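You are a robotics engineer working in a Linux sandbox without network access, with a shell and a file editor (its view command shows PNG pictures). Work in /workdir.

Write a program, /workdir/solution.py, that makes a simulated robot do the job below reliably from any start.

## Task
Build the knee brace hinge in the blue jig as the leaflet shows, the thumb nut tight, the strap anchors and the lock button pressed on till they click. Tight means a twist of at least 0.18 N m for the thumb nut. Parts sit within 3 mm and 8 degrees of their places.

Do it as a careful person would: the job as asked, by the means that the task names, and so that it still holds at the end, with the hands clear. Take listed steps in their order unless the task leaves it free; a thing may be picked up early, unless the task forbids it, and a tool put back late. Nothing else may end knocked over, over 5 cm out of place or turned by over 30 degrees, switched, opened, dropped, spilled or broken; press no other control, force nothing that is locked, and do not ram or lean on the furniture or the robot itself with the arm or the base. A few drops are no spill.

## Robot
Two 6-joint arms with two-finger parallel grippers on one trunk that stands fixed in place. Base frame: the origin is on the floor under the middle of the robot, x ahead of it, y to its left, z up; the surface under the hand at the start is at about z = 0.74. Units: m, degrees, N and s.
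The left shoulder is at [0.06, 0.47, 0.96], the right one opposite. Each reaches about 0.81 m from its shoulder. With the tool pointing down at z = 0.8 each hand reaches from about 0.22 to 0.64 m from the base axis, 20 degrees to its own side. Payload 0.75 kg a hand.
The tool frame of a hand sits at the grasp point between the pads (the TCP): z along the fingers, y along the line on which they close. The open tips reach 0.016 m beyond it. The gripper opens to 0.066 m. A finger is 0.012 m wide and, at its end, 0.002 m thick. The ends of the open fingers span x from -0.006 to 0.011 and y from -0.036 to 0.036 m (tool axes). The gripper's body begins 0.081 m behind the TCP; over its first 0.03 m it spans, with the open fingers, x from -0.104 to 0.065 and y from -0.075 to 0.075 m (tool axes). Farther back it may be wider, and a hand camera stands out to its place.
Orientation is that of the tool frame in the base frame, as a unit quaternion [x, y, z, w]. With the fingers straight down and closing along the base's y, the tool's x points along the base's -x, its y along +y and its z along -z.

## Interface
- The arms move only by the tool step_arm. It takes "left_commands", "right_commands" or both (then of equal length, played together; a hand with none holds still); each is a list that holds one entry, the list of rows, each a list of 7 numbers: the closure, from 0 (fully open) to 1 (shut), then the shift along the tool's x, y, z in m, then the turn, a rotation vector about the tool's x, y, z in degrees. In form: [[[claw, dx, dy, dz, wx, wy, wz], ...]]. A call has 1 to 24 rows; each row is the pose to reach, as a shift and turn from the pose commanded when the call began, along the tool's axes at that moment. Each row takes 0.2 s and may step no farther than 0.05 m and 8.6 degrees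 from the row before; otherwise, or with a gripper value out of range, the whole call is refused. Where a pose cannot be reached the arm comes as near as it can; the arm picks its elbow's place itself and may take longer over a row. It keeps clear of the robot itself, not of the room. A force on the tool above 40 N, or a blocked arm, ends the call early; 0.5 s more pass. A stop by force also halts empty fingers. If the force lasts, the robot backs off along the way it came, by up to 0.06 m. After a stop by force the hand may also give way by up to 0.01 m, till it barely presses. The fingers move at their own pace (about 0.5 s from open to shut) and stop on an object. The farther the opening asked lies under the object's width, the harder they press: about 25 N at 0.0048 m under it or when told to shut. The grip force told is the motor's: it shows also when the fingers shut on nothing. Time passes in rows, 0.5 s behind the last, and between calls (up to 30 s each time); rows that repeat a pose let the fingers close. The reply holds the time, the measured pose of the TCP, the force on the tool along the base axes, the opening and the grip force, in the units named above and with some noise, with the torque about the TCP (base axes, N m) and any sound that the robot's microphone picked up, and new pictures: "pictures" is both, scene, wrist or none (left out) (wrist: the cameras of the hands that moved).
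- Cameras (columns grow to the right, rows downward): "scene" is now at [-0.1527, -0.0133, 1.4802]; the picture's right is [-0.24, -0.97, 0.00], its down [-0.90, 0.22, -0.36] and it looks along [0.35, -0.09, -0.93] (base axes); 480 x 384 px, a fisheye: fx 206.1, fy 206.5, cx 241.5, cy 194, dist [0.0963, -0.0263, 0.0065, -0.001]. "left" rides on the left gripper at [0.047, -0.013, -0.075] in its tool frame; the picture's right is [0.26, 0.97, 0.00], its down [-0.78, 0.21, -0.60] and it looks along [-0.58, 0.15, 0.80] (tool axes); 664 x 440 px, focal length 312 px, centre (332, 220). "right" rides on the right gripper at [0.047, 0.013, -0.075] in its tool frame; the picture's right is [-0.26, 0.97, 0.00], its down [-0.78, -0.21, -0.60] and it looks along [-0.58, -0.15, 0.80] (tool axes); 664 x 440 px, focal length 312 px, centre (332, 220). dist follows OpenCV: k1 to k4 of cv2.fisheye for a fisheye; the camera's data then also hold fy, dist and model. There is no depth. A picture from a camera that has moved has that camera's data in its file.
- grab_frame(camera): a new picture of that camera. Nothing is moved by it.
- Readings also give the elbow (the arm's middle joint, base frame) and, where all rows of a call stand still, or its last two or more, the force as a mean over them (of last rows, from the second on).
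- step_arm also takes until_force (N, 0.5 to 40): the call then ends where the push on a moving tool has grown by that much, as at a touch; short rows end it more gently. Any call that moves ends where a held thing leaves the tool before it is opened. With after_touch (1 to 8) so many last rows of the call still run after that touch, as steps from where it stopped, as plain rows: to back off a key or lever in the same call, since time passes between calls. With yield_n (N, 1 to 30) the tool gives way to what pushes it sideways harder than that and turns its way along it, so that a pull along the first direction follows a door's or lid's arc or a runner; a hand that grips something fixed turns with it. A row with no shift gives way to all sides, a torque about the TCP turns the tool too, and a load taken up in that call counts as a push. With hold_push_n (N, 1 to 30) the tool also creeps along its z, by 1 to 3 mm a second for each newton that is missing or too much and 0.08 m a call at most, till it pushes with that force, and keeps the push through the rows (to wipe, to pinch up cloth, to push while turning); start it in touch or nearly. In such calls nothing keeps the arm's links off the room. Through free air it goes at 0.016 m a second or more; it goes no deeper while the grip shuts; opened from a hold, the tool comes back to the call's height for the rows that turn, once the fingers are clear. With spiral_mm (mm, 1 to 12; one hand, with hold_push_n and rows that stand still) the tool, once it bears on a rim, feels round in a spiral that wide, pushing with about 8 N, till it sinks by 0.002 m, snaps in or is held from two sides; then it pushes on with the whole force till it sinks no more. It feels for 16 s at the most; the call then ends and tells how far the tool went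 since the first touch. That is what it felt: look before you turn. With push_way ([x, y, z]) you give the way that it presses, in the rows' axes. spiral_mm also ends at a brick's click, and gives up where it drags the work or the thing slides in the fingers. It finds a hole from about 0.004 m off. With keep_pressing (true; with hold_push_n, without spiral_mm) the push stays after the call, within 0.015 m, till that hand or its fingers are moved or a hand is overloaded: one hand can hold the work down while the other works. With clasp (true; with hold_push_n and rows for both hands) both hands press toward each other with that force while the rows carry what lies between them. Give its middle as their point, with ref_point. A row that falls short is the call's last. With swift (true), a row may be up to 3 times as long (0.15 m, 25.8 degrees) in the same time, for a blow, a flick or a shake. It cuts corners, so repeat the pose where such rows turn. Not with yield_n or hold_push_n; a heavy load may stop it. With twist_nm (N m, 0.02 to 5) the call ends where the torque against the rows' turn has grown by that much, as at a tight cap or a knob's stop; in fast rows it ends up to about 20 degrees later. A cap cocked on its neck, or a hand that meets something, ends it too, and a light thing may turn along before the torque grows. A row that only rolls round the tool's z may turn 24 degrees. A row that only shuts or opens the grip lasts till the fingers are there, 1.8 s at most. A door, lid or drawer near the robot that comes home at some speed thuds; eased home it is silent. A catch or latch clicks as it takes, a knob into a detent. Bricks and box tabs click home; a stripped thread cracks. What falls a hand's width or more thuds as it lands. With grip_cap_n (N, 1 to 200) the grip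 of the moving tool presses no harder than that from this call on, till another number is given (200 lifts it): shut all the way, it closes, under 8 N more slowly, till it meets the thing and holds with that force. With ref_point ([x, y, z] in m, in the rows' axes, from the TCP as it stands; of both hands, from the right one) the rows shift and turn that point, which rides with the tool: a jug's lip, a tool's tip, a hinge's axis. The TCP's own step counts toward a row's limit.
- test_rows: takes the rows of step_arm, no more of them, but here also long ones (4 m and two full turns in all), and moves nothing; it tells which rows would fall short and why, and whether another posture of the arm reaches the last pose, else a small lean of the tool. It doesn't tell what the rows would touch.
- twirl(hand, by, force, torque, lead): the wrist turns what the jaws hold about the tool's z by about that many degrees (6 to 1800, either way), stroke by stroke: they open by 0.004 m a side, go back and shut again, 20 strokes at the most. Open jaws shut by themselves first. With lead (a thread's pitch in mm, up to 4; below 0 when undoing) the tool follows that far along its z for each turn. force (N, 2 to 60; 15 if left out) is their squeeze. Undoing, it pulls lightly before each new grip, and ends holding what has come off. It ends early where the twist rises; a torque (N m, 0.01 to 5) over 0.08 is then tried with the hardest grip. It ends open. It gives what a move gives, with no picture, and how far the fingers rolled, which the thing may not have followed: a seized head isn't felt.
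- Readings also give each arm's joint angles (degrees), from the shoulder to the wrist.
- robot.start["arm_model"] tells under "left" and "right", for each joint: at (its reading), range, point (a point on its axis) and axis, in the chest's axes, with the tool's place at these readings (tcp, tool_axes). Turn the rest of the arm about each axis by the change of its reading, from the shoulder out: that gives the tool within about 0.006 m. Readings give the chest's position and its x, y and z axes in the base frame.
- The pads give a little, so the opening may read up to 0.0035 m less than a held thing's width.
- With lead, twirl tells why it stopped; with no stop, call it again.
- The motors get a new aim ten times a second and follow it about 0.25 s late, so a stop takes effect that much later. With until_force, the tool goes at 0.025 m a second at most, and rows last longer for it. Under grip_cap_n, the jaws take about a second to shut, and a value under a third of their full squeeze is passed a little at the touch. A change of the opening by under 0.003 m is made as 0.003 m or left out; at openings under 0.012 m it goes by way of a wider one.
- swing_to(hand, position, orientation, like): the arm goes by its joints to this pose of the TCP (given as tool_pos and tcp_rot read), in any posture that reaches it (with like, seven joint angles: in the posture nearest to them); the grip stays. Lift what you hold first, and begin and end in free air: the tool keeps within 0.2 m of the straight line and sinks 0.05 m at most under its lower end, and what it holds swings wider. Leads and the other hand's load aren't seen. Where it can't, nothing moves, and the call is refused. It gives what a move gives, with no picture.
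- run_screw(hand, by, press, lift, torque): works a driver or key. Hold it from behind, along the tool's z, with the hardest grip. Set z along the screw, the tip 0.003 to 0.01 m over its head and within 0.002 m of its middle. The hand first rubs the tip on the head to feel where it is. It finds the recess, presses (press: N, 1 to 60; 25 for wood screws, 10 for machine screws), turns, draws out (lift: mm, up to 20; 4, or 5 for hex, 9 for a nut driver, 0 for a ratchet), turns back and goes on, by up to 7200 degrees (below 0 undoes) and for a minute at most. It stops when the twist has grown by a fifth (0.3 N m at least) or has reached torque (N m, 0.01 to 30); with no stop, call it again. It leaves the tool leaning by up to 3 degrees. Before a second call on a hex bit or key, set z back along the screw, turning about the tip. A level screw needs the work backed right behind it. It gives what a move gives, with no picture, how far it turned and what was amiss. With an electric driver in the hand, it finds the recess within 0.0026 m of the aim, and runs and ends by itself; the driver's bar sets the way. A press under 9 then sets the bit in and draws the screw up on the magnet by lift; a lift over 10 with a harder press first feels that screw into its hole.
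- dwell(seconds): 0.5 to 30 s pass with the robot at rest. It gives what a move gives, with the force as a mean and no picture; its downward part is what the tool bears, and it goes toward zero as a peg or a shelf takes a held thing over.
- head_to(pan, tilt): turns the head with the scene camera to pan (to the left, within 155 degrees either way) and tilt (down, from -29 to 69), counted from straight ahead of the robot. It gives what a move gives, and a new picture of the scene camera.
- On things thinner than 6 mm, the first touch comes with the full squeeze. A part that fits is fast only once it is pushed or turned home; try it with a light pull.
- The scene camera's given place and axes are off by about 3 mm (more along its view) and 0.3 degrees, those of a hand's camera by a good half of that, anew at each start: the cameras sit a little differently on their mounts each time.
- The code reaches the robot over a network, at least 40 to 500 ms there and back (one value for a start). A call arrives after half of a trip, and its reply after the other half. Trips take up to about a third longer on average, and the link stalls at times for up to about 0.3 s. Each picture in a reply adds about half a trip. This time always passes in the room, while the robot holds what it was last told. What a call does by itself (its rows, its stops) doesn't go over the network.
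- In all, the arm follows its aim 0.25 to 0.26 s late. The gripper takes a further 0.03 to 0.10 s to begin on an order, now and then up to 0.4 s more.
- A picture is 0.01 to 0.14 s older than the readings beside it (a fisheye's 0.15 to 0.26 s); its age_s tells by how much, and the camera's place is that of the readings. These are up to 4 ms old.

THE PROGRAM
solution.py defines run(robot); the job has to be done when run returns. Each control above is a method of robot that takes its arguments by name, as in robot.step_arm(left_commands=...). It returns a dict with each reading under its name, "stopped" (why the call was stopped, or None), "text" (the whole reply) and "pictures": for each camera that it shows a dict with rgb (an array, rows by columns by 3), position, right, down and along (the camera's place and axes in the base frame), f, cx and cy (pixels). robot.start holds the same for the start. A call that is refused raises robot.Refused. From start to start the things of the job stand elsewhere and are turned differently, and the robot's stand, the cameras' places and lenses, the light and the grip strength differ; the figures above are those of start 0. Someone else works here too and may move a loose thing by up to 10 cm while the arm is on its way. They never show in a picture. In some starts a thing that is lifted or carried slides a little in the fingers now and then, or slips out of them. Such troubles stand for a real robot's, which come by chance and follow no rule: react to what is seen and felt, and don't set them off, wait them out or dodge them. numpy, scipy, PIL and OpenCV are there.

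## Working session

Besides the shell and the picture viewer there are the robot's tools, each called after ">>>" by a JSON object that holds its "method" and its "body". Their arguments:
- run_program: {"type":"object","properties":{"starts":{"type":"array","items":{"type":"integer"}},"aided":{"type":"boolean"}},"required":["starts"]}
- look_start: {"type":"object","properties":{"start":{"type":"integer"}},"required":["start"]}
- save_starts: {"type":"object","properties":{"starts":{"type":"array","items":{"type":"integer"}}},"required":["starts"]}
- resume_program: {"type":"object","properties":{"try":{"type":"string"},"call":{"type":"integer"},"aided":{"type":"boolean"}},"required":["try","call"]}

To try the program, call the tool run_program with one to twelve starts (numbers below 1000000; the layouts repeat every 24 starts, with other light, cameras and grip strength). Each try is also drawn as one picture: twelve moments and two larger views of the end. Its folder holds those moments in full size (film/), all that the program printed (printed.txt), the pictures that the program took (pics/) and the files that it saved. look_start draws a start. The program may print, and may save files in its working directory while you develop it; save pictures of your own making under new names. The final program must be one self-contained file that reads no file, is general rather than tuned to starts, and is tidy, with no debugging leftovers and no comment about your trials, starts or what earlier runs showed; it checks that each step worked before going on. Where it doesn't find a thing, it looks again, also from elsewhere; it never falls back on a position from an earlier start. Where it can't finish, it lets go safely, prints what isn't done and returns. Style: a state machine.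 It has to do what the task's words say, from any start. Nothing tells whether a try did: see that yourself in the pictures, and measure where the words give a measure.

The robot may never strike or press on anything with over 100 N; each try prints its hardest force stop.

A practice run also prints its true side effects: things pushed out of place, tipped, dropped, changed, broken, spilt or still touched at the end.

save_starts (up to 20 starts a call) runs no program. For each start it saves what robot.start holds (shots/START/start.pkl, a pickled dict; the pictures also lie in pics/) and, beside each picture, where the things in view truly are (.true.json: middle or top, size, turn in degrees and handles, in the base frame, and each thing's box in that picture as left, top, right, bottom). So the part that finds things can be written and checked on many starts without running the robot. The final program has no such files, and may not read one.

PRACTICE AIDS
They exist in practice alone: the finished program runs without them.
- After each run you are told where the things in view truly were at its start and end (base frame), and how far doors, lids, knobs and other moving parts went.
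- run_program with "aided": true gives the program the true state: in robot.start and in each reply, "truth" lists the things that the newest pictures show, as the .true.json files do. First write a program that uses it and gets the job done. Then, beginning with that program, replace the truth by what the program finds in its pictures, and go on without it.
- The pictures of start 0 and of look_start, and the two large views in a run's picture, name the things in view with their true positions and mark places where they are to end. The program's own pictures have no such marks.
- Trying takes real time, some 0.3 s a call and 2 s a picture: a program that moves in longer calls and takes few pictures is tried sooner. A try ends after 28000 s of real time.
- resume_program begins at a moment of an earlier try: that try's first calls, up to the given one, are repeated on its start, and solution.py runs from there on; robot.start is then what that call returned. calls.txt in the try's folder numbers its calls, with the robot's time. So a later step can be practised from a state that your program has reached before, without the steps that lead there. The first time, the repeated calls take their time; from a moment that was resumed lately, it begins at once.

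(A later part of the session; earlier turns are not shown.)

```bash
cd /workdir; cat src/f_arm.py
```

```text
# ---------------------------------------------------------------- moving soft arms

# The last stretch down to a goal: its height, and how much it slants.
GLIDE, SLANT = 9.6 * MM, 0.17


class Interrupted(Exception):
    """A move was stopped, or what the hand held has left the fingers."""


class Slack:
    """Learns how far from its command each joint comes to rest: sag under weight, and friction against its way."""

    # Per joint, in degrees: sag, sag per N m more than the usual load, friction, friction per N m more.
    USUAL = np.array([[0, 0, 0.22, 0], [1.4, 0.15, 0.78, 0.07], [0.5, 0.15, 0.46, 0.05],
                      [0, 1.1, 0.14, 0], [0.07, 0.4, 0.1, 0], [0, 0, 0.27, 0]]) * DEG
    DOUBT = np.array([[0.03, 0, 0.06, 0], [0.15, 0.04, 0.1, 0.02], [0.2, 0.2, 0.1, 0.08],
                      [0.08, 0.6, 0.05, 0], [0.1, 0.5, 0.06, 0.1], [0.08, 0, 0.08, 0]]) * DEG
    LOAD = np.array([0, 8.5, 3.8, 0, 0, 0])

    def __init__(self, hand):
        self.hand = hand
        self.values = np.r_[self.USUAL.ravel(), np.zeros(6)]
        self.cov = np.diag(np.r_[self.DOUBT.ravel() ** 2, np.diag(spread(0.5 * MM, 0.1 * DEG))])

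    def terms(self, q, way):
        load = weight_torques(self.hand, q) - self.LOAD
        return (np.eye(6)[:, :, None] * np.c_[np.ones(6), load, -way, -way * load]).reshape(6, 24)

    def command(self, q, way):
        """The pose to command so that the joints, each going its way (1, -1, or 0 for staying), rest at q."""
        return nudge(forward(self.hand, q - self.terms(q, way) @ self.values[:24])[0], -self.values[24:])

    def doubt_command(self, cov):
        self.cov[24:, 24:] += cov

    def learn(self, command, q, way, moved):
        slopes = forward(self.hand, q)[1]
        rows = np.c_[slopes @ self.terms(q, way), np.eye(6)]
        unexplained = np.where(moved, 0.04 * DEG, 1.0 * DEG)
        noise = spread(0.7 * MM, 0.12 * DEG) + slopes * unexplained ** 2 @ slopes.T
        self.doubt_command(spread(0.06 * MM, 0.01 * DEG))
        miss = gap(self.command(q, way), command)
        doubt = rows @ self.cov @ rows.T + noise
        if miss @ np.linalg.solve(doubt, miss) < 60:
            gain = self.cov @ rows.T @ np.linalg.inv(doubt)
            self.values = self.values + gain @ miss
            self.cov = self.cov - gain @ rows @ self.cov


class Arm:
    WORTH_MOVING = np.array([0.02, 0.04, 0.08, 0.12, 0.1, 0.25]) * DEG
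    SOFTNESS = np.array([0.3, 0.15, 0.15, 1.1, 0.4, 1.1])

    def __init__(self, robot, belief, hand):
        self.robot, self.hand = robot, hand
        self.tool = Tool(belief, hand, self.joints_in(robot.start))
        self.camera = Frame(belief, self.tool, camera_mount(hand), spread(1.2 * MM, 0.15 * DEG))
        self.slack = Slack(hand)
        self.command = None
        self.closure = 0.0
        self.held_width = 0.0
        self.opening = robot.start[hand + "_opening"]
        self.reply = robot.start
        self.whites = []

    def joints_in(self, reply):
        tool = pose(reply[self.hand + "_tool_pos"], Rotation.from_quat(reply[self.hand + "_tcp_rot"]).as_matrix())
        return joints_for(self.hand, tool, np.delete(reply[self.hand + "_joint angles"], 2) * DEG + JOINT_ZERO)

    def read(self, reply):
        self.reply = reply
        self.opening = max(0.0, reply[self.hand + "_opening"])
        self.tool.follow(self.joints_in(reply))

    def shot(self, picture=None):
        picture = picture or self.robot.grab_frame(camera=self.hand)["pictures"][self.hand]
        self.whites.append(table_white(picture["rgb"]))
        usual = np.median(self.whites, 0)
        return Shot(picture, usual * np.clip(self.whites[-1].mean() / usual.mean(), 0.9, 1.1))

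    def fingers(self):
        return [(FINGERS[side], pose([0, side * self.opening / 2, 0])) for side in (1, -1)]

    def swing(self, tool):
        """Go by the joints through free air, which also makes the commanded pose known."""
        q = self.tool.joints(tool)
        self.command = self.slack.command(q, np.sign(q - self.tool.q))
        self.read(self.robot.swing_to(hand=self.hand, position=self.command[:3, 3].tolist(),
                                      orientation=Rotation.from_matrix(self.command[:3, :3]).as_quat().tolist()))

    def holds(self):
        return self.opening > self.held_width - 5.5 * MM

    def heard(self, sound):
        return sound in self.reply["text"].lower()

    def send(self, commands, **options):
        """Command these poses row by row. Tells whether a stop on twist, if asked for, ended that early."""
        rows, before = [], self.command
        for command in commands:
            step = gap(command, before)
            count = int(max(norm(step[:3]) / 0.045, norm(step[3:]) / (8.4 * DEG))) + 1
            rows += [nudge(before, step * (k + 1) / count) for k in range(count)]
            before = command
        for first in range(0, len(rows), 24):
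            steps = [both_halves(self.command[:3, :3].T) @ gap(command, self.command) for command in rows[first:first + 24]]
            table = [[self.closure, *step[:3].round(4).tolist(), *(step[3:] / DEG).round(2).tolist()] for step in steps]
            reply = self.robot.step_arm(**{self.hand + "_commands": [table]}, **options)
            self.command = self.command @ pose(table[-1][1:4], turn(np.multiply(table[-1][4:], DEG)))
            self.read(reply)
            if reply["stopped"]:
                self.command = forward(self.hand, self.tool.q)[0]
                self.slack.doubt_command(spread(3 * MM, 0.5 * DEG))
                if "twist_nm" in options:
                    return True
            if reply["stopped"] or not self.holds():
                raise Interrupted(self)
        return False

    def follow(self, path, free=True, fingers_first=False, **options):
        """Pass through these joint angles, a row each, taking up each joint's friction before it is to move."""
        start = self.tool.q
        way, turned, commands = np.zeros(6), start.copy(), [self.command] * fingers_first
        path = [start, *path, path[-1]]
        for k, q in enumerate(path):
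            ahead = path[min(k + 2, len(path) - 1)] - turned
            way = np.where(np.abs(ahead) > self.WORTH_MOVING, np.sign(ahead), way)
            turned = np.where(way * (q - turned) > 0, q, turned)
            commands.append(self.slack.command(turned, way))
        stopped = self.send(commands, **options)
        if free and not stopped:
            moved = (way != 0) & (np.abs(path[-1] - path[max(0, len(path) - 6)]) > 2 * self.WORTH_MOVING)
            self.slack.learn(self.command, self.tool.q, way, moved)
        return stopped

    def line(self, *legs):
        """Joint angles along straight ways, each given as (goal, length of a row), easing in and out."""
        start, q, path = self.tool.world(), self.tool.q, []
        for goal, pace in legs:
            step = gap(goal, start)
            for share in eased(max(norm(step[:3]), 0.2 * norm(step[3:])) / pace):
                q = self.tool.joints(nudge(start, step * share), q)
                path.append(q)
            start = goal
        return path

    def slide(self, goal, pace=0.012, free=True):
        self.follow(self.line((goal, pace)), free)

    def swivel(self, goal, centre, angle, pace, **options):
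        """Let the fingers move, then swivel the hand by angle about the upright through centre so as to end at goal."""
        start, q, path = gap(self.tool.world(), swivelled(goal, centre, -angle)), self.tool.q, []
        for share in np.linspace(0, 1, int(abs(angle) / pace) + 2)[1:]:
            q = self.tool.joints(nudge(swivelled(goal, centre, (share - 1) * angle), start * (1 - share)), q)
            path.append(q)
        return self.follow(path, fingers_first=True, **options)

    def twist(self, centre):
        """The torque on the hand about the upright through centre."""
        arm = self.tool.world()[:3, 3] - centre
        return self.reply[self.hand + "_ft_torque"][2] + np.cross(arm, self.reply[self.hand + "_force"])[2]

    def inlet(self, goal):
        """Two level ways along which the hand can close in on goal while it sinks, with no joint having to turn back."""
        q = self.tool.joints(goal, self.tool.q)
        slopes = forward(self.hand, q)[1]
        rates, levers = np.linalg.pinv(slopes, 0.003)[:, :3], np.linalg.norm(slopes[:3], axis=0)

        def turning_back(ways):
            moves = (DOWN + SLANT * np.array([[1, 1], [0, 0], [2, 0], [0, 2], [2, 2]]) @ ways) @ rates.T * GLIDE
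            return (np.clip(-np.sign(moves[0]) * moves, 0, 2 * Slack.USUAL[:, 2]) @ levers).sum()

        return min((rot_z(-SIDE[self.hand] * q[0]).T[:2] * np.array(signs)[:, None] for signs in SIGNS), key=turning_back)

    def hover(self, goal):
        """Come to rest on the slanting way down to goal, with every joint's friction taken up. Gives the inlet."""
        ways = self.inlet(goal)
        back = -(DOWN + SLANT * ways.sum(0)) * GLIDE
        self.follow(self.line((shifted(goal, 2.2 * back), 0.013), (shifted(goal, back), 0.005)))
        return ways

    def lacking(self, goal, point):
        return apply(goal, point) - apply(self.tool.world(), point)

    def glide(self, goal, point, ways):
        """From a hover, creep until a point of the hand is at its place at goal. Tells how far beside it that ends."""
        for _ in range(5):
            lack = self.lacking(goal, point)
            if lack[2] > -0.9 * MM:
                break
            down = min(-lack[2], 5 * MM)
            level = np.clip(ways @ lack * (0.95 * down / -lack[2]) ** 0.7 * 0.85, 0, 2.5 * SLANT * down) @ ways
            self.creep(down, way=level + DOWN * creep_length(creep_rows(down)))
            LOG("glide", arm=self, goal=goal, point=point)
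        return norm(self.lacking(goal, point)[:2])

    def sink(self, goal, point):
        """Lower a point of the hand gently to its height at goal, or until it is held up."""
        stalls = 0
        while -self.lacking(goal, point)[2] > 1 * MM and stalls < 2:
            before = -self.lacking(goal, point)[2]
            self.creep(before)
            LOG(f"sink {before / MM:.1f}", arm=self, goal=goal, point=point)
            stalls += -self.lacking(goal, point)[2] > 0.7 * before

    def travel(self, goal, rise):
        """Go by the joints. rise tells for a pose on the way how much higher the hand has to pass."""
        start = self.tool.q
        end = self.tool.joints(goal, start * [1, 1, 1, 0.5, 1, 0.5])
        rows = max(norm(goal[:3, 3] - self.tool.world()[:3, 3]) / 0.026, np.abs(end - start).max() / (5 * DEG))
        path = np.array([start + share * (end - start) for share in [0, *eased(rows)]])
        models = [self.tool.model(q) for q in path]
        rises = np.array([max(0.0, rise(tool)) for tool, _ in models])
        order = np.arange(len(path))
        rises = (rises - 0.012 * np.abs(order - order[:, None])).max(1)
        lifts = np.outer(rises / [slopes[2, 1] for _, slopes in models], [0, 1, 0, 0, 0, 0])
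        up, down = (np.linspace(0, 1, int(rises[k] / 0.012 + 0.7), endpoint=False)[:, None] * lifts[k] for k in (0, -1))
        self.follow([*(start + up), *(path + lifts), *(end + down[::-1]), end])

    def rise(self, height, pace=0.012):
        self.slide(raised(self.tool.world(), height), pace, free=False)

    def creep(self, distance, force=3, way=DOWN):
        """Push along a way for about that far. Unlike a move to a pose, this adds no scatter."""
        rows = creep_rows(distance)
        before, way = forward(self.hand, self.tool.q)[0], np.divide(way, norm(way))
        self.send([self.command] * rows, hold_push_n=force, push_way=(way @ self.command[:3, :3]).round(3).tolist())
        gone, free = gap(forward(self.hand, self.tool.q)[0], before)[:3] @ way, creep_length(rows)
        self.command = shifted(self.command, way * min(free, gone + (1.6 + force / 2.2) * MM))
        doubt = np.r_[way, 0, 0, 0] * (0.3 * MM + 0.6 * np.clip(free - gone, 0, force * MM))
        self.slack.doubt_command(np.outer(doubt, doubt))

    def giving_way(self):
        """The way in which to push so that the soft joints press straight down."""
        slopes = forward(self.hand, self.tool.q)[1][:3]
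        return slopes * self.SOFTNESS @ slopes.T @ DOWN

    def open_on_the_way(self, opening):
        self.closure = float(np.clip(1 - opening / FULL_OPENING, 0, 1))
        self.held_width = 0.0

    def grip(self, opening, **options):
        self.open_on_the_way(opening)
        self.send([self.command] * 2, **options)


def creep_rows(distance):
    return int(np.clip(distance / (3.2 * MM) + 0.85, 1, 24))


def creep_length(rows):
    """How far a push of so many rows goes through free air."""
    return max(1.6, 3.2 * rows - 1.8) * MM


def eased(rows):
    shares = np.linspace(0, 1, int(rows) + 2)[1:]
    return shares ** 2 * (3 - 2 * shares)
```

```bash
cd /workdir; cat src/i_job.py
```

```text
# ---------------------------------------------------------------- the job

HELD = spread(2.5 * MM, 6 * DEG)
SEATED = spread(0.8 * MM, 2 * DEG, 2 * DEG, 3 * MM)
ON_TRAY = level(1.5 * MM, 2 * DEG)
SOFT_GRIP = {"pad": 7}
PRESS_FORCE, TIGHT_TWIST = 30, 0.25
RELAY_SPOTS = [pose([0, y * MM, 7.3 * MM]) for y in (20, 60)]
# Where to try a part that doesn't go in: mm along and across the hand's direction.
SEARCH = ((-0.6, 0), (-2.2, 0), (1.0, 0), (-0.6, 1.4), (-0.6, -1.4), (-3.6, 0), (2.5, 0), (-1.2, 0))
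# Where the left hand looks for things (x, y, tilt of the hand, turn of the hand); the right one mirrors it.
VIEWS = ((0.47, 0.39, 0, 0), (0.58, 0.40, 5, 25), (0.69, 0.36, 15, 0), (0.77, 0.34, 22, -15), (0.58, 0.29, 5, -20),
         (0.45, 0.50, 0, 0), (0.72, 0.48, 18, 10), (0.68, 0.22, 20, 15), (0.42, 0.28, 0, 20))


def viewpoint(hand, x, y, tilt, swivel=0, distance=0.3):
    """The pose from which the hand's camera sees a point of the table clear of the fingers."""
    rotation = leaning(heading_to(hand, (x, y)) + swivel * DEG, tilt * DEG)
    seen = camera_mount(hand)[:3, 3] + distance * np.array([-0.38, 0.08 * SIDE[hand], 0.92])
    return pose([x, y, TABLE_Z] - rotation @ seen, rotation)


def side_view(hand, x, y, tilt, swivel):
    return viewpoint(hand, x, y * SIDE[hand], tilt, swivel * SIDE[hand])


def views_of(point, distance):
    """Ways to look at a point from above, the nearer hand's first, as (hand, pose)."""
    reach = {hand: norm(point[:2] - shoulder(hand)[:2]) for hand in HANDS}
    return [(hand, viewpoint(hand, *point[:2], np.clip((reach[hand] + 0.3 - distance - 0.46) * 90, 0, 32), swivel, distance))
            for swivel in (0, 25 * SIDE[min(HANDS, key=reach.get)]) for hand in sorted(HANDS, key=reach.get) if reach[hand] < 0.82]


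def resting_pose(hand):
    return pose([0.34, 0.43 * SIDE[hand], 0.94], leaning(-0.15 * SIDE[hand], 0))


def heading_of(tool):
    return np.arctan2(-tool[1, 0], -tool[0, 0])


def backed(tool, up, back=0.0):
    return shifted(tool, rot_z(heading_of(tool)) @ [-back, 0, up])


class Job:
    """A state machine: each state is a method that returns the next one."""

    def __init__(self, robot):
        self.robot = robot
        self.scene = Scene(robot)
        self.arms = self.scene.arms
        self.placed = []
        self.part = self.plan = self.stroke = None
        self.origin = self.stopover = self.last_seen = None
        self.aside = np.zeros(3)
        self.tries = self.strokes = self.stops = self.upsets = 0
        self.struck = None

    @property
    def step(self):
        return STEPS[len(self.placed)]

    def run(self, state):
        while state:
            LOG("state", job=self, state=state)
            try:
                state = state()
            except Interrupted as interruption:
                self.struck, self.upsets = interruption.args[0], self.upsets + 1
                state = self.recover if self.upsets < 20 else self.report
            except self.robot.Refused:
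                state = self.report if state == self.give_up else self.give_up

    # ------------------------------------------------------------ moving about

    def go(self, arm, goal):
        """Travel to goal over everything, with the other arm out of the way."""
        other = self.arms[HANDS[1 - HANDS.index(arm.hand)]]
        way = np.linspace(arm.tool.world()[:2, 3], goal[:2, 3], 10)
        if np.linalg.norm(way - other.tool.world()[:2, 3], axis=1).min() < 0.38:
            self.rest(other)
        self.cross(arm, goal)

    def rest(self, arm):
        if norm(gap(arm.tool.world(), resting_pose(arm.hand))[:3]) > 0.05:
            self.cross(arm, resting_pose(arm.hand))

    def load(self, arm):
        """Points on the hand and on what it holds, in the tool's frame."""
        held = [thing for thing in self.scene.things if thing.parent is arm.tool]
        return np.vstack([hand_skin(arm.opening)[::3]] + [apply(thing.local, solid.corners) for thing in held for solid in thing.kind.solids])

    def cross(self, arm, goal):
        relief, load = Relief(self.scene.standing()), self.load(arm)
        arm.travel(goal, lambda tool: relief.rise(apply(tool, load), 15) + 0.014)

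    def lift(self, arm, least):
        """Go straight up until the hand and its load are clear of all that stands near."""
        arm.rise(max(least, Relief(self.scene.standing()).rise(apply(arm.tool.world(), self.load(arm)), 8) + 0.008))

    def come_down(self, arm, goal, point, tolerance, look=lambda: True):
        """Bring a point of the hand down to its place at the pose goal(), unless a last look on the way fails."""
        for attempt in range(5):
            ways = arm.hover(goal())
            LOG("hover", arm=arm, goal=goal(), point=point())
            if attempt in (0, 2) and not look():
                return False
            lack, within = ways @ arm.lacking(goal(), point()), tolerance * (1 + 0.2 * attempt)
            near = -within < lack.min() and lack.max() < 2.3 * SLANT * GLIDE + within
            if (near or attempt == 4) and arm.glide(goal(), point(), ways) < within:
                break
        return True

    def scan(self, hand, view, floor=0.0):
        arm = self.arms[hand]
        arm.open_on_the_way(FULL_OPENING)
        self.go(arm, view)
        self.scene.take_stock(arm, self.scene.photograph(arm), self.missing(), floor)

    # ------------------------------------------------------------ parts and their seats

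    def loose(self, name):
        return [thing for thing in self.scene.things if thing.name == name and not thing.lost and thing not in self.placed]

    def missing(self):
        names = [step.name for step in STEPS[len(self.placed):]]
        return [name for name in sorted(set(names)) for _ in range(names.count(name) - len(self.loose(name)))]

    def base(self):
        return self.scene.jig if self.step.on is None else self.placed[self.step.on]

    def guides(self):
        """The placed parts whose pins or holes the part of this step has to meet, and the top one on the post."""
        steps = [] if self.step.on is None else [self.step.on, *BAR_CUFFS.get(self.step.name, ())]
        on_post = [part for part, step in zip(self.placed, STEPS) if step.on == HUB == self.step.on]
        return [self.placed[k] for k in steps] + on_post[-1:]

    def stir(self):
        """Whatever is touched may shift within its play."""
        for part in self.placed[HUB:HUB + 1] + self.guides():
            part.loosen(level(0.4 * MM, 0.15 * DEG) * (1 if part.parent is self.scene.jig else 0.25))

    def seat(self):
        """Where the part of this step belongs, given how the parts under it lie."""
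        step, jig = self.step, self.scene.jig.world()
        base = inverse(jig) @ self.base().world()
        x, y, _ = apply(base, [step.x * MM, step.y * MM, (step.z + step.gate) * MM - base[2, 3]])
        studs = np.array([apply(inverse(jig), self.placed[k].world()[:3, 3])[:2] - [x, y] for k in BAR_CUFFS.get(step.name, ())])
        if len(studs):
            yaw = -np.mean(studs[:, 0] / studs[:, 1])
        elif step.name in ("button", "anchor"):
            yaw = yaw_of(inverse(jig) @ self.placed[THIGH_BAR if y > 0 else CALF_BAR].world())
        else:
            yaw = -y / 0.038 if step.name == "plate" else 0.0
        return jig @ pose([x, y, step.z * MM], rot_z(yaw))

    def target(self):
        """Where the part is going, turned the way in which it is to go in."""
        if self.stopover is not None:
            return self.stopover
        seat, period = self.seat(), self.part.kind.period * DEG
        turned = yaw_of(self.plan.seat) - yaw_of(seat)
        return seat @ yawed(round(turned / period) * period if period > 90 * DEG else turned)

    def over(self, height, back=0.0):
        """The hand's pose that holds the part so high over where it is going."""
        return backed(shifted(self.target(), self.aside) @ inverse(self.part.local), height, back)

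    def look_at_held(self, *others):
        part, arm = self.part, self.plan.arm
        if part.name in SOFT_GRIP:
            part.kind = squeezed(KINDS[part.name], arm.opening)
        return self.scene.look(arm, *others, part)

    def held_point(self):
        return self.part.local[:3, 3]

    def height(self):
        """How far the part is above its seat."""
        return (self.part.world() - self.seat())[2, 3]

    def sits(self):
        off, period = gap(self.part.world(), self.seat()), self.part.kind.period * DEG
        turned = abs(wrap(yaw_of(self.part.world()) - yaw_of(self.seat()), period)) if period > 90 * DEG else 0.0
        LOG(f"sits {self.part.name} {(off[:3] / MM).round(1)} tilt {tilt_of(self.part.world()) / DEG:.1f} turned {turned / DEG:.1f}")
        return norm(off[:2]) < 3 * MM and off[2] < 1.8 * MM and tilt_of(self.part.world()) < 3 * DEG and turned < 8 * DEG

    def lose(self):
        self.part.lost, self.last_seen = True, self.part.world()[:3, 3]

    # ------------------------------------------------------------ states: finding things

    def start(self):
        for hand, arm in self.arms.items():
            self.scene.calibrate(arm, arm.shot(self.robot.start["pictures"][hand]))
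            arm.swing(resting_pose(hand))
        for pan, tilt in ((0, 50), (10, 40), (-10, 60)):
            picture = self.robot.head_to(pan=pan, tilt=tilt)["pictures"]["scene"]
            jig, tray = (find_board(picture, KINDS[name].solids[0], tint) for name, tint in (("jig", 1), ("tray", -1)))
            if jig is not None and tray is not None:
                break
        else:
            return self.give_up
        rough = spread(6 * MM, 0.01 * DEG, 1.2 * DEG, 0.05 * MM)
        self.scene.jig, self.scene.tray = self.scene.add("jig", None, jig, rough, None), self.scene.add("tray", None, tray, rough, None)
        for name, *at in TRAY_PLACES:
            self.scene.add(name, self.scene.tray, pose(np.array(at) * MM), level(0.7 * MM, 0.3 * DEG), ON_TRAY)
        return self.survey

    def survey(self):
        """Each hand first finds its own errors by the jig and the tray, and then the loose parts on its side."""
        for hand in HANDS[::-1]:
            arm = self.arms[hand]
            for view in ((0.5, 0.14, 0, 0), (0.52, 0.18, 10, -20), (0.5, 0.1, 0, 20)):
                self.go(arm, side_view(hand, *view))
                if self.scene.photograph(arm).anchored:
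                    break
            else:
                return self.give_up
            self.scan(hand, side_view(hand, *VIEWS[0]))
        for view, hand in itertools.product(VIEWS[1:5], HANDS[::-1]):
            if self.missing():
                self.scan(hand, side_view(hand, *view))
        LOG(f"missing {self.missing()}")
        return self.choose

    def search(self):
        """Look for the part of this step: first about where it was last seen, then all over the table."""
        before = len(self.loose(self.step.name))
        near = [] if self.last_seen is None else views_of(self.last_seen, 0.28)
        for k, (hand, view) in enumerate(near + [(hand, side_view(hand, *view)) for view in VIEWS for hand in HANDS]):
            self.scan(hand, view, 13 * MM if k < len(near) else 0.0)
            if len(self.loose(self.step.name)) > before:
                self.last_seen = None
                return self.choose
        return self.give_up

    def choose(self):
        """Settle which part to take for this step, with which hand and by which grip."""
        if len(self.placed) == len(STEPS):
            return self.withdraw
        self.tries += 1
        if self.tries > 7:
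            return self.give_up
        options = []
        for relay, part in itertools.product((False, True), self.loose(self.step.name)):
            if not (relay and options):
                task = (self.arms.values(), Relief(self.scene.standing(part)), part.kind, part.world(), self.seat(), self.step.fall * MM)
                plan = plan_relay(*task, [self.scene.tray.world() @ spot for spot in RELAY_SPOTS]) if relay else plan_move(*task)
                options += [(plan, part, relay)] if plan else []
        if not options:
            return self.search
        self.plan, self.part, relay = min(options, key=lambda option: option[0].cost)
        self.stopover, self.aside = self.plan.seat if relay else None, np.zeros(3)
        self.part.local = inverse(self.part.outer()) @ self.plan.start
        LOG(f"plan {self.step.name} {self.plan.arm.hand} cost {self.plan.cost:.1f} tilt {180 - tilt_of(self.plan.hold) / DEG:.0f} drop {self.plan.drop / MM:.1f} relay {relay} skew {self.plan.skew / DEG:.0f}")
        return self.pick

    # ------------------------------------------------------------ states: moving a part

    def pick(self):
        part, plan, arm = self.part, self.plan, self.plan.arm

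        def grasp(up=0.0, back=0.0):
            return backed(part.world() @ yawed(plan.skew) @ plan.hold, up, back)

        def in_place():
            part.lost = not self.scene.look(arm, part)[0]
            moved = gap(part.world(), plan.start)
            return not part.lost and norm(moved[:3]) < 0.01 and norm(moved[3:]) < 10 * DEG

        arm.open_on_the_way(plan.opening)
        self.go(arm, grasp(0.055, 0.035))
        if not (in_place() and self.come_down(arm, grasp, lambda: GRIP_POINT, 1.2 * MM, in_place)):
            self.last_seen = part.world()[:3, 3]
            return self.search if part.lost else self.choose
        LOG("grasp", arm=arm, goal=grasp())
        arm.grip(0, grip_cap_n=SOFT_GRIP.get(part.name, 200))
        LOG(f"  opening {arm.opening / MM:.1f} of {plan.width / MM:.0f}")
        arm.held_width = plan.width - 6 * MM * (part.name in SOFT_GRIP)
        if not arm.holds() or arm.opening > plan.width + 2 * MM + abs(plan.skew) * 0.015:
            arm.grip(plan.opening)
            self.lift(arm, 0.03)
            part.loosen(part.play)
            return self.choose
        self.origin = part.world()
        part.local = part.local @ yawed(plan.skew)
        part.hand_over(arm.tool, HELD)
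        part.loosen(np.diag(np.square([0.4 * MM, 1.5 * MM, 0.4 * MM, 0.7 * DEG, 0.7 * DEG, 0.7 * DEG])) + HELD * abs(plan.skew) * 3)
        across = lever(GRIP_POINT - inverse(plan.hold)[:3, 3])[1] / (0.3 * MM)
        self.scene.belief.absorb(arm.tool, part, Fit(inverse(plan.hold), np.outer(across, across), np.zeros(6), 1, 1))
        self.lift(arm, 0.03)
        return self.place if self.stopover is None else self.set_down

    def set_down(self):
        """Leave the part at the stopover, to be taken anew."""
        part, plan, arm = self.part, self.plan, self.plan.arm
        self.aside = np.zeros(3)
        self.go(arm, self.over(0.03))
        self.look_at_held()
        self.come_down(arm, lambda: self.over(3 * MM), self.held_point, 1.5 * MM)
        arm.sink(self.over(0), self.held_point())
        arm.grip(plan.width + 2 * LET_GO)
        part.put(None, self.stopover, level(2 * MM, 3 * DEG), LOOSE)
        self.lift(arm, 0.03)
        return self.choose

    def place(self):
        """Bring the part over its seat and lower it in. Where it is held up, try a little to the side."""
        part, plan, arm, step = self.part, self.plan, self.plan.arm, self.step
        gate = step.gate * MM

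        def look():
            return self.look_at_held(*self.guides())

        self.go(arm, self.over(gate + 0.025, 0.03))
        look()
        for aside in SEARCH:
            self.aside = rot_z(heading_of(arm.tool.world())) @ [*aside, 0] * MM
            self.come_down(arm, lambda: self.over(gate + 1.5 * MM), self.held_point, step.within * MM, look)
            for _ in range(3):
                arm.sink(self.over(plan.drop), self.held_point())
                part.loosen(0.1 * HELD)
                self.stir()
                self.look_at_held()
                LOG(f"entered {aside}", arm=arm, goal=self.over(plan.drop), point=self.held_point())
                caught = step.on is None and tilt_of(part.world()) > 4 * DEG
                if self.height() < plan.drop + 2.5 * MM and not caught:
                    return self.release
                if self.height() > gate - 5 * MM or caught:
                    break
                self.scene.look(arm, *self.guides())
                arm.slide(self.over(min(self.height() + 6 * MM, gate - 3 * MM)), 0.004, free=False)
            arm.rise(gate + 8 * MM - self.height(), 0.006)
            part.loosen(0.1 * HELD)
        self.stopover = self.origin
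        return self.set_down

    def release(self):
        part, plan, arm, base = self.part, self.plan, self.plan.arm, self.base()
        arm.grip(plan.width + 2 * LET_GO)
        play = 0.7 * MM if base is self.scene.jig else 0.35 * MM
        part.put(base, inverse(base.world()) @ self.target(), spread(play, 0.3 * DEG, 1.2 * DEG, 0.3 * MM), SEATED)
        self.stir()
        self.lift(arm, 0.02)
        arm.open_on_the_way(FULL_OPENING)
        return self.check

    def check(self):
        """See that the part sits in its seat; if it doesn't, it is taken anew."""
        part, arm = self.part, self.plan.arm
        views = [(arm.hand, backed(arm.tool.world(), 0.015, 0.04))] + views_of(part.world()[:3, 3], 0.22)
        seen = False
        for hand, view in views:
            self.arms[hand].open_on_the_way(FULL_OPENING)
            self.go(self.arms[hand], view)
            if self.scene.look(self.arms[hand], part, *self.guides())[0]:
                if self.sits():
                    return self.reach_nut if part.name == "nut" else self.press if self.step.home else self.next_step
                seen = True
        if seen:
            return self.choose
        self.lose()
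        return self.search

    def next_step(self):
        self.placed.append(self.part)
        self.tries = 0
        return self.choose

    # ------------------------------------------------------------ states: screwing and pressing home

    def stroke_start(self):
        return shifted(self.stroke.hold, self.part.world()[:3, 3])

    def reach_nut(self):
        nut = self.part
        self.stroke = plan_stroke(self.arms.values(), Relief(self.scene.standing(nut)), raised(self.seat(), -self.step.home * MM))
        arm = self.stroke.arm
        LOG(f"stroke {arm.hand} {self.stroke.angle / DEG:.0f}")
        arm.open_on_the_way(NUT_OPENING)
        self.go(arm, backed(self.stroke_start(), 0.04, 0.02))
        self.scene.look(arm, nut)
        self.come_down(arm, self.stroke_start, lambda: GRIP_POINT, 2 * MM)
        return self.screw

    def screw(self):
        """One stroke. The nut is tight when it is down and two strokes in a row end on the twist."""
        nut, arm, angle = self.part, self.stroke.arm, self.stroke.angle
        centre, start, heading = nut.world()[:3, 3], self.stroke_start(), heading_of(arm.tool.world())
        down = self.height() < (2.2 - self.step.home) * MM
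        arm.open_on_the_way(0)
        end = raised(swivelled(start, centre, -angle), -1.5 * MM)
        stopped = arm.swivel(end, centre, -angle, (4 if down else 7.6) * DEG, free=False, twist_nm=TIGHT_TWIST, grip_cap_n=200)
        turned, gripped = wrap(heading - heading_of(arm.tool.world())), arm.opening > 0.03
        LOG(f"turned {turned / DEG:.0f} stopped {stopped} twist {arm.twist(centre):.2f}", arm=arm, goal=end)
        self.strokes, self.stops = self.strokes + 1, self.stops + 1 if stopped and down and gripped else 0
        arm.open_on_the_way(NUT_OPENING)
        arm.swivel(start, centre, turned, 7.6 * DEG)
        nut.local = nut.local @ yawed(-turned)
        nut.loosen(spread(0.1 * MM, 0.1 * DEG, 8 * DEG, 0.4 * MM))
        self.placed[HUB].loosen(level(0.4 * MM, 0))
        self.scene.look(arm, nut)
        LOG(f"stroke {self.strokes} height {self.height() / MM:.1f}", arm=arm, goal=self.stroke_start())
        if self.stops < 2 and self.strokes * angle < 24 * np.pi:
            return self.screw
        self.lift(arm, 0.03)
        for part in self.placed:
            part.loosen(level(0.4 * MM, 0.5 * DEG))
        return self.next_step if self.stops >= 2 else self.give_up

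    def press(self):
        """Set the fingertips on the part and press until it clicks."""
        part = self.part
        press = plan_press(self.arms.values(), Relief(self.scene.standing(part)), part.world())
        arm, clicked = press.arm, False

        def touch():
            return raised(part.world() @ press.hold, 1 * MM)

        for _ in range(3):
            arm.open_on_the_way(FULL_OPENING)
            self.go(arm, backed(touch(), 0.03, 0.015))
            self.scene.look(arm, part)
            arm.open_on_the_way(PRESS_OPENING)
            self.come_down(arm, touch, lambda: TIP_CORNER, 1.5 * MM)
            arm.sink(raised(touch(), -1.5 * MM), TIP_CORNER)
            arm.creep(28 * MM, PRESS_FORCE, arm.giving_way())
            LOG(f"pressed {arm.hand} {180 - tilt_of(press.hold) / DEG:.0f}", arm=arm, goal=touch(), point=TIP_CORNER)
            clicked = arm.heard("click")
            arm.rise(0.025)
            part.loosen(spread(0.3 * MM, 0.3 * DEG, 1 * DEG, 1.5 * MM))
            self.scene.look(arm, part)
            LOG(f"clicked {clicked} height {self.height() / MM:.1f}")
            if clicked or self.height() < (0.6 - self.step.home) * MM:
                return self.next_step
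        return self.give_up

    # ------------------------------------------------------------ states: trouble, and the end

    def recover(self):
        """After a stop or a slip: get the hand clear, and go on with what it still holds."""
        part, arm = self.part, self.struck
        carried = part is not None and part.parent is arm.tool
        arm.send([arm.command] * 2) if carried and arm.holds() else arm.grip(min(FULL_OPENING, max(arm.opening + 2 * LET_GO, 0.02)))
        if carried and arm.held_width:
            part.loosen(HELD)
            self.lift(arm, 0.02)
            return self.place if self.stopover is None else self.set_down
        if carried:
            self.lose()
            part.put(None, self.origin, level(2 * MM, 3 * DEG), LOOSE)
            part.lost = True
        self.lift(arm, 0.03)
        if part is None:
            return self.survey
        return self.search if carried else self.check if part.parent is self.base() else self.choose

    def give_up(self):
        """Let go safely: what is held goes back to where it was taken from."""
        if self.part is not None and isinstance(self.part.parent, Tool):
            self.stopover = self.origin
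            self.set_down()
        return self.withdraw

    def withdraw(self):
        for arm in self.arms.values():
            self.rest(arm)
        return self.report

    def report(self):
        left = [step.name for step in STEPS[len(self.placed):]]
        print("Not done: " + ", ".join(left) if left else "The hinge is built.")


def run(robot):
    job = Job(robot)
    job.run(job.start)
```

```bash
cd /workdir; cat src/h_plan.py src/g_scene.py
```

```text
# ---------------------------------------------------------------- choosing grips

GRIP_POINT = np.array([3.9, 0, 11]) * MM
FINGER_SKIN = {side: np.vstack([solid.skin(spacing * MM) for solid, spacing in zip(FINGERS[side], (2, 6, 10))]) for side in (1, -1)}
BODY_SKIN = np.vstack([solid.skin(15 * MM) for solid in PALM + LENS])
LET_GO, NUT_OPENING, PRESS_OPENING = 3 * MM, 48 * MM, 13 * MM


def hand_skin(opening):
    return np.vstack([BODY_SKIN] + [FINGER_SKIN[side] + [0, side * opening / 2, 0] for side in (1, -1)])


class Relief:
    """The heights of all that stands on the table, a cell for each mm."""

    CORNER, SIZE, UNIT = np.array([0.2, -0.75]), np.array([800, 1500]), 0.5 * MM

    def __init__(self, things):
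        self.maps = {0: np.zeros(self.SIZE[::-1], np.uint8)}
        pieces = [apply(thing.world(), solid.corners) for thing in things for solid in thing.kind.solids]
        for corners in sorted(pieces, key=lambda corners: corners[:, 2].max()):
            height = int(np.clip((corners[:, 2].max() - TABLE_Z) / self.UNIT + 0.5, 0, 255))
            fill_hull(self.maps[0], (corners[:, :2] - self.CORNER) / MM, height)

    def heights(self, points, margin):
        """The top of all that is within margin mm of each point, seen from above."""
        if margin not in self.maps:
            self.maps[margin] = grown(self.maps[0], margin)
        x, y = np.clip(np.rint((points[:, :2] - self.CORNER) / MM), 0, self.SIZE - 1).astype(int).T
        return TABLE_Z + self.maps[margin][y, x] * self.UNIT

    def rise(self, points, margin):
        return (self.heights(points, margin) - points[:, 2]).max()


def posture_cost(arm, tool):
    """How awkward it is for an arm to come down to this pose; infinite if it can't."""
    cost = 0.0
    for height in (0, 0.04):
        q = (joints_for(arm.hand, raised(tool, height)) - arm.tool.errors[:6]) / DEG
        if (q < JOINT_LOW).any() or (q > JOINT_HIGH).any():
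            return np.inf
        cost += max(0, q[1] - 77) / 3 + max(0, 36 - q[2]) / 12 + max(0, 20 - abs(q[4])) / 5 + (q[3] / 90) ** 2 / 2 + (q[5] / 90) ** 2 / 2
    return cost


def alike(place, kind):
    """The poses in which a thing of this kind looks as it does at place."""
    return [place @ yawed(angle * DEG) for angle in range(0, 360, kind.period or 8)]


def best_pick(arm, relief, places, hold, width):
    """Of the poses that stand for the part, the one to take it by: (cost, pose, opening)."""
    best = (np.inf, None, None)
    for place in places:
        cost = posture_cost(arm, place @ hold)
        for room in (6, 3.5) if cost < best[0] else ():
            opening = min(FULL_OPENING, width + 2 * room * MM)
            points = apply(place @ hold, hand_skin(opening))
            if relief.rise(points, 1) < 0:
                near = sum(np.clip(relief.rise(points, margin) / MM + 1, 0, 4) for margin in (3, 5)) / 2
                best = min(best, (cost + near + (6 - room) / 2, place, opening), key=lambda option: option[0])
    return best


def best_seat(arm, relief, seats, hold, width, fall):
    """Of the poses that stand for the seat, the one to set the part in: (cost, pose, height at which to let go)."""
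    best = (np.inf, None, None)
    for seat in seats:
        cost = posture_cost(arm, seat @ hold)
        if cost < best[0]:
            points = apply(seat @ hold, np.vstack([hand_skin(width), hand_skin(min(FULL_OPENING, width + 2 * LET_GO))]))
            drop = max(0.0, relief.rise(points, 2) + 1 * MM)
            if drop <= fall:
                best = min(best, (cost + drop / 0.003 + (drop / 0.008) ** 2, seat, drop), key=lambda option: option[0])
    return best


# hold: the tool's pose in the part's frame. start, seat: the part's pose at both ends.
# skew: by how much the closing fingers turn the part.
Plan = namedtuple("Plan", "cost arm hold width start skew opening seat drop")


def plan_move(arms, relief, kind, start, seat, fall, skews=(0,)):
    """The best way for one of these arms to take a part from start to seat, where it may fall so far; or None."""
    best = None
    starts, seats = alike(start, kind), alike(seat, kind)
    for arm, (way, x, y, z, width), tilt, skew in itertools.product(arms, kind.grips, range(15, 56, 4), skews):
        hold = pose(np.array([x, y, z]) * MM, leaning(way * DEG, tilt * DEG)) @ pose(-GRIP_POINT)
        cost = tilt / 12 + np.hypot(x - kind.grips[0][1], y - kind.grips[0][2]) / 20 + abs(skew) / 3
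        seat_cost, seat, drop = best_seat(arm, relief, seats, hold, width * MM, fall)
        if cost + seat_cost < (best.cost if best else np.inf):
            pick_cost, start, opening = best_pick(arm, relief, starts, yawed(skew * DEG) @ hold, (width + abs(skew) / 2) * MM)
            if cost + seat_cost + pick_cost < (best.cost if best else np.inf):
                best = Plan(cost + seat_cost + pick_cost, arm, hold, width * MM, start, skew * DEG, opening, seat, drop)
    return best


def plan_relay(arms, relief, kind, start, seat, fall, spots):
    """The first half of the best way by one of these spots, where the part is set down and taken anew; or None."""
    best = (np.inf, None)
    outline = np.vstack([solid.skin(5 * MM) for solid in kind.solids])
    for spot, angle in itertools.product(spots, range(0, kind.period or 1, 15)):
        spot = spot @ yawed(angle * DEG)
        second = relief.rise(apply(spot, outline), 6) < 1 * MM and plan_move(arms, relief, kind, spot, seat, fall)
        first = second and second.cost < best[0] and plan_move(arms, relief, kind, start, spot, 3 * MM, (0, -10, 10, -20, 20))
        if first and first.cost + second.cost < best[0]:
            best = (first.cost + second.cost, first)
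    return best[1]


def sweep(arm, relief, tool, centre, sense, opening):
    """How far a hand can swivel about the upright through centre, to the left (sense 1) or to the right (-1)."""
    skin = hand_skin(opening)
    for steps in range(14):
        turned = swivelled(tool, centre, sense * steps * 4 * DEG)
        if posture_cost(arm, turned) > 3.5 or relief.rise(apply(turned, skin), 1) > 0:
            break
    return (steps - 1) * 4 * DEG


# hold: the tool's pose at the beginning of a stroke, from the nut's middle along the base's axes.
Stroke = namedtuple("Stroke", "arm hold angle")


def plan_stroke(arms, relief, nut):
    """The longest stroke by which one of these arms can turn the nut at this pose."""
    strokes = []
    for arm, tilt in itertools.product(arms, range(30, 56, 5)):
        centre = nut[:3, 3]
        tool = pose(centre + [0, 0, 20 * MM], leaning(heading_to(arm.hand, centre), tilt * DEG)) @ pose(-GRIP_POINT)
        left, right = (sweep(arm, relief, tool, centre, sense, NUT_OPENING) for sense in (1, -1))
        strokes.append(Stroke(arm, shifted(swivelled(tool, centre, left), -centre), left + right))
    return max(strokes, key=lambda stroke: stroke.angle)


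# The lowest corners of the fingertips when the hand leans.
TIP_CORNER = np.array([8.8, 0, 16]) * MM
Press = namedtuple("Press", "cost arm hold")


def plan_press(arms, relief, place):
    """How to set the fingertips on a part at this pose, on both sides of its hole; or None."""
    presses = []
    for arm, way, tilt in itertools.product(arms, range(0, 360, 15), range(15, 56, 4)):
        hold = pose([0, 0, 15 * MM], leaning(way * DEG, tilt * DEG)) @ pose(-TIP_CORNER)
        cost = posture_cost(arm, place @ hold) + tilt / 12
        if cost < np.inf and relief.rise(apply(raised(place, -2 * MM) @ hold, hand_skin(PRESS_OPENING)), 4) < 0:
            presses.append(Press(cost, arm, hold))
    return min(presses, key=lambda press: press.cost, default=None)


# ---------------------------------------------------------------- the leaflet

# A part's seat (mm): x and y in the frame of the part of step `on` (None: the jig), and z over the table.
# gate: how high above its seat it first meets a pin or a hole. within: how well it has to be in line there.
# fall: from how far above its seat it may be left to slide down. home: how much lower it is then screwed or pressed.
Step = namedtuple("Step", "name on x y z gate within fall home", defaults=[0])
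HUB, THIGH_BAR, CALF_BAR, PLATE = 5, 7, 9, 11
STEPS = [Step("cuff", None, 0, y, top, 9, 0.9, 4) for y, top in NESTS] + [
    Step("pad", None, 0, 0, 12.2, 16.3, 0.9, 11),
    Step("hub", None, 0, 0, 22.2, 33.4, 0.8, 3),
    Step("washer", HUB, 0, 0, 28, 40, 0.55, 16),
    Step("thigh bar", HUB, 0, 0, 31, 37, 0.55, 8),
    Step("washer", HUB, 0, 0, 35, 33, 0.55, 16),
    Step("calf bar", HUB, 0, 0, 38, 30, 0.55, 8),
    Step("washer", HUB, 0, 0, 42, 26, 0.55, 16),
    Step("plate", HUB, 0, 0, 45, 23, 0.55, 6),
    Step("green pin", PLATE, *PIN_HOLES["green pin"], 28.1, 25, 0.5, 12),
    Step("red pin", PLATE, *PIN_HOLES["red pin"], 28.1, 25, 0.5, 12),
    Step("nut", HUB, 0, 0, 60.3, 7.7, 0.5, 2, 7.3),
    Step("button", THIGH_BAR, 0, 55, 33, 7, 0.7, 2, 2),
] + [Step("anchor", k, 0, 0, top + 14, 8, 0.7, 2, 2) for k, (_, top) in enumerate(NESTS)]
BAR_CUFFS = {"thigh bar": (0, 1), "calf bar": (2, 3)}


# ---------------------------------------------------------------- keeping track of the table by sight

def level(shift, yaw):
    """Covariance for a thing that lies flat."""
    return spread(shift, 0.05 * DEG, yaw, 0.15 * MM)


LOOSE = level(4 * MM, 8 * DEG)
PATTERNS = {name: Pattern(kind.solids) for name, kind in KINDS.items() if kind.grips}


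class Scene:
    def __init__(self, robot):
        self.belief = Belief()
        self.arms = {hand: Arm(robot, self.belief, hand) for hand in HANDS}
        self.things = []
        self.jig = self.tray = None

    def add(self, name, parent, local, cov, play):
        self.things.append(Thing(self.belief, name, parent, local, cov, play))
        return self.things[-1]

    def calibrate(self, arm, shot):
        """Find how the camera sits on its mount from the outline of the fingers."""
        solids = [Solid(apply(place, solid.corners) / MM, solid.colour, solid.seen) for finger, place in arm.fingers() for solid in finger]
        wall = [([prism("table", oblong(3000, 3000), 500, 510, seen=False)], np.eye(4))]
        place, cov = self.belief.expect(arm.camera, arm.tool)
        fit = fit_thing(shot, solids, place, 2 * cov, wall)
        if fit.support > 0.35:
            self.belief.absorb(arm.camera, arm.tool, fit)
        return fit.support > 0.35

    def fit(self, arm, shot, solids, start, prior, thing=None, steady=False):
        """Fit solids in a shot amid all else. With steady, what stands on the table moves along with them."""
        view = inverse(arm.camera.world())
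        hands = [(solids, view @ other.tool.world() @ place) for other in self.arms.values()
                 for solids, place in other.fingers() + [(PALM, np.eye(4))] * (other is not arm)]
        rest = [other for other in self.things if other is not thing and not other.lost]
        hands += [(other.kind.solids, view @ other.world()) for other in rest if isinstance(other.parent, Tool)]
        standing = [(other.kind.solids, view @ other.world()) for other in rest if not isinstance(other.parent, Tool)]
        standing.append((TABLE, view @ pose([0.69, 0, TABLE_Z])))
        if not steady:
            return fit_thing(shot, solids, start, prior, hands + standing)
        back = inverse(view @ thing.world())
        return fit_thing(shot, solids, start, prior, hands, [(other, back @ place) for other, place in standing])

    def see_fixture(self, arm, shot, fixture):
        """Take the camera's pose from the jig or the tray."""
        place, cov = self.belief.expect(arm.camera, fixture)
        corners = apply(place, fixture.kind.solids[0].corners)
        if (shot.inside(shot.project(corners)) & (corners[:, 2] > 0.02)).sum() < 4:
            return False
        turning = both_halves(np.eye(3)) @ lever(place[:3, 3])
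        prior = 2 * cov + turning @ spread(0.7 * MM, 0.3 * DEG) @ turning.T
        fits = [self.fit(arm, shot, fixture.kind.solids, place, prior, fixture, True)]
        draws = np.random.default_rng(0).multivariate_normal(np.zeros(6), cov + turning @ spread(1 * MM, 0.5 * DEG) @ turning.T, 6)
        for draw in draws:
            if fits[-1].support > 0.6 or not fits[0].count or fits[0].support > 0.45 and np.trace(cov[3:, 3:]) < DEG ** 2:
                break
            fits.append(self.fit(arm, shot, fixture.kind.solids, nudge(place, draw), prior + cov, fixture, True))
        fit = max(fits, key=lambda f: f.support)
        LOG(f"  {arm.hand} {fixture.name} {fit.support:.2f} n{fit.count:.0f} tries {len(fits)}", shot, arm, fixture, fit)
        if fit.support < 0.42 or fit.count < 25:
            return False
        if self.belief.surprise(arm.camera, fixture, fit) > 25:
            arm.tool.forget(0.0)
        self.belief.absorb(arm.camera, fixture, fit)
        return True

    def see(self, arm, shot, thing, least=0.5):
        """Update a part's pose. Tells whether it is about where it was believed to be."""
        place, cov = self.belief.expect(arm.camera, thing)
        axes = both_halves(arm.camera.world()[:3, :3].T @ thing.outer()[:3, :3])
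        play = axes @ thing.play @ axes.T
        fit = self.fit(arm, shot, thing.kind.solids, place, 2 * cov + 0.02 * play, thing)
        if fit.support < 0.75:
            wide = self.fit(arm, shot, thing.kind.solids, place, 2 * cov + play, thing)
            fit = wide if wide.count > 1.1 * fit.count and wide.support > fit.support else fit
        if thing.name == "hub" and thing.parent is None:
            fit = self.best_turn(arm, shot, thing.kind, fit, 2 * cov + play, thing)
        LOG(f"  {arm.hand} {thing.name} {fit.support:.2f} n{fit.count:.0f}", shot, arm, thing, fit)
        if fit.support < least or fit.count < 8:
            return False
        if self.belief.surprise(arm.camera, thing, fit) > 20:
            thing.loosen(thing.play + np.diag([0, 0, 0, 0, 0, yaw_of(inverse(place) @ fit.place) ** 2]))
        self.belief.absorb(arm.camera, thing, fit)
        return True

    def best_turn(self, arm, shot, kind, fit, prior, thing=None):
        """A thing that is nearly round may fit better when turned."""
        turned = [self.fit(arm, shot, kind.solids, fit.place @ yawed(angle * DEG), prior, thing) for angle in range(18, 360, 18)]
        best = max(turned, key=lambda other: other.support)
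        return best if best.support > fit.support + 0.02 else fit

    def photograph(self, arm):
        shot = arm.shot()
        shot.anchored = any([self.see_fixture(arm, shot, fixture) for fixture in (self.jig, self.tray)])
        return shot

    def look(self, arm, *things):
        shot = self.photograph(arm)
        return [self.see(arm, shot, thing) for thing in things]

    def hidden(self, arm, shot):
        """For every second pixel, whether the camera's own fingers are in the way."""
        mask = np.zeros(shot.image[::2, ::2].shape[:2], np.uint8)
        fingers = [(solids, inverse(arm.camera.local) @ place) for solids, place in arm.fingers()]
        for piece in Sketch(shot, fingers).pieces:
            fill_hull(mask, piece[3] / 2, 1)
        return grown(mask, 3) > 0

    def discover(self, arm, shot, names, floor):
        """Parts of these names that stand in plain view on free ground up to floor high, as (name, fit), best first."""
        camera, hidden = arm.camera.world(), self.hidden(arm, shot)
        view = inverse(camera)
        places, relief = grid((0.3, 0.9), (-0.64, 0.64), 0.004, TABLE_Z), Relief(self.standing())
        places[:, 2] = relief.heights(places, 0)
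        seen = apply(view, places)
        places = places[shot.inside(shot.project(seen)) & (seen[:, 2] > 0.03) & (np.linalg.norm(seen, axis=1) < 0.5)]
        places = places[relief.heights(places, 5) < np.minimum(places[:, 2], TABLE_Z + floor) + MM]
        prior = both_halves(view[:3, :3]) @ spread(5 * MM, 0.7 * DEG, 8 * DEG, 1.5 * MM) @ both_halves(camera[:3, :3])
        found = []
        for name in names:
            kind = KINDS[name]
            for score, place in spot(shot, camera, hidden, PATTERNS[name], places, np.arange(0, kind.period or 1, 12) * DEG):
                fit = self.fit(arm, shot, kind.solids, view @ place, prior)
                if name == "hub" and fit.support > 0.5:
                    fit = self.best_turn(arm, shot, kind, fit, prior)
                outline = shot.project(apply(fit.place, np.vstack([solid.corners for solid in kind.solids])))
                cells = np.clip(outline / 2, 0, np.array(hidden.shape[::-1]) - 1).astype(int)
                plain = np.mean(shot.inside(outline) & ~hidden[cells[:, 1], cells[:, 0]])
                LOG(f"  ? {name} {place[:2, 3].round(3)} score {score:.2f} support {fit.support:.2f} n{fit.count:.0f} plain {plain:.2f}")
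                if fit.support > 0.6 and plain > 0.8:
                    found.append((fit.support + 0.3 * score, name, fit))
        return [(name, fit) for _, name, fit in sorted(found, key=lambda entry: -entry[0])]

    def take_stock(self, arm, shot, wanted, floor=0.0):
        """Add to the known things those of the wanted names (a list, with repeats) that this shot shows."""
        wanted = list(wanted)
        for thing in self.things:
            if thing.lost and thing.name in wanted and self.see(arm, shot, thing, 0.65):
                thing.lost = False
                wanted.remove(thing.name)
        for name, fit in self.discover(arm, shot, set(wanted), floor):
            place = arm.camera.world() @ fit.place
            ground = Relief(self.standing()).heights(place[None, :3, 3], 4)[0]
            if name in wanted and ground < TABLE_Z + floor + MM:
                wanted.remove(name)
                thing = self.add(name, None, pose([*place[:2, 3], ground], rot_z(yaw_of(place))), level(0.02, 10 * DEG), LOOSE)
                self.belief.absorb(arm.camera, thing, fit)
                LOG(f"  + {name} {thing.world()[:3, 3].round(3)} {yaw_of(thing.world()) / DEG:.0f}", shot, arm, thing, fit)

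    def standing(self, *but):
        return [thing for thing in self.things if not (thing.lost or thing in but or isinstance(thing.parent, Tool))]


def grid(xs, ys, step, z):
    return np.array([(x, y, z) for x in np.arange(*xs, step) for y in np.arange(*ys, step)])
```

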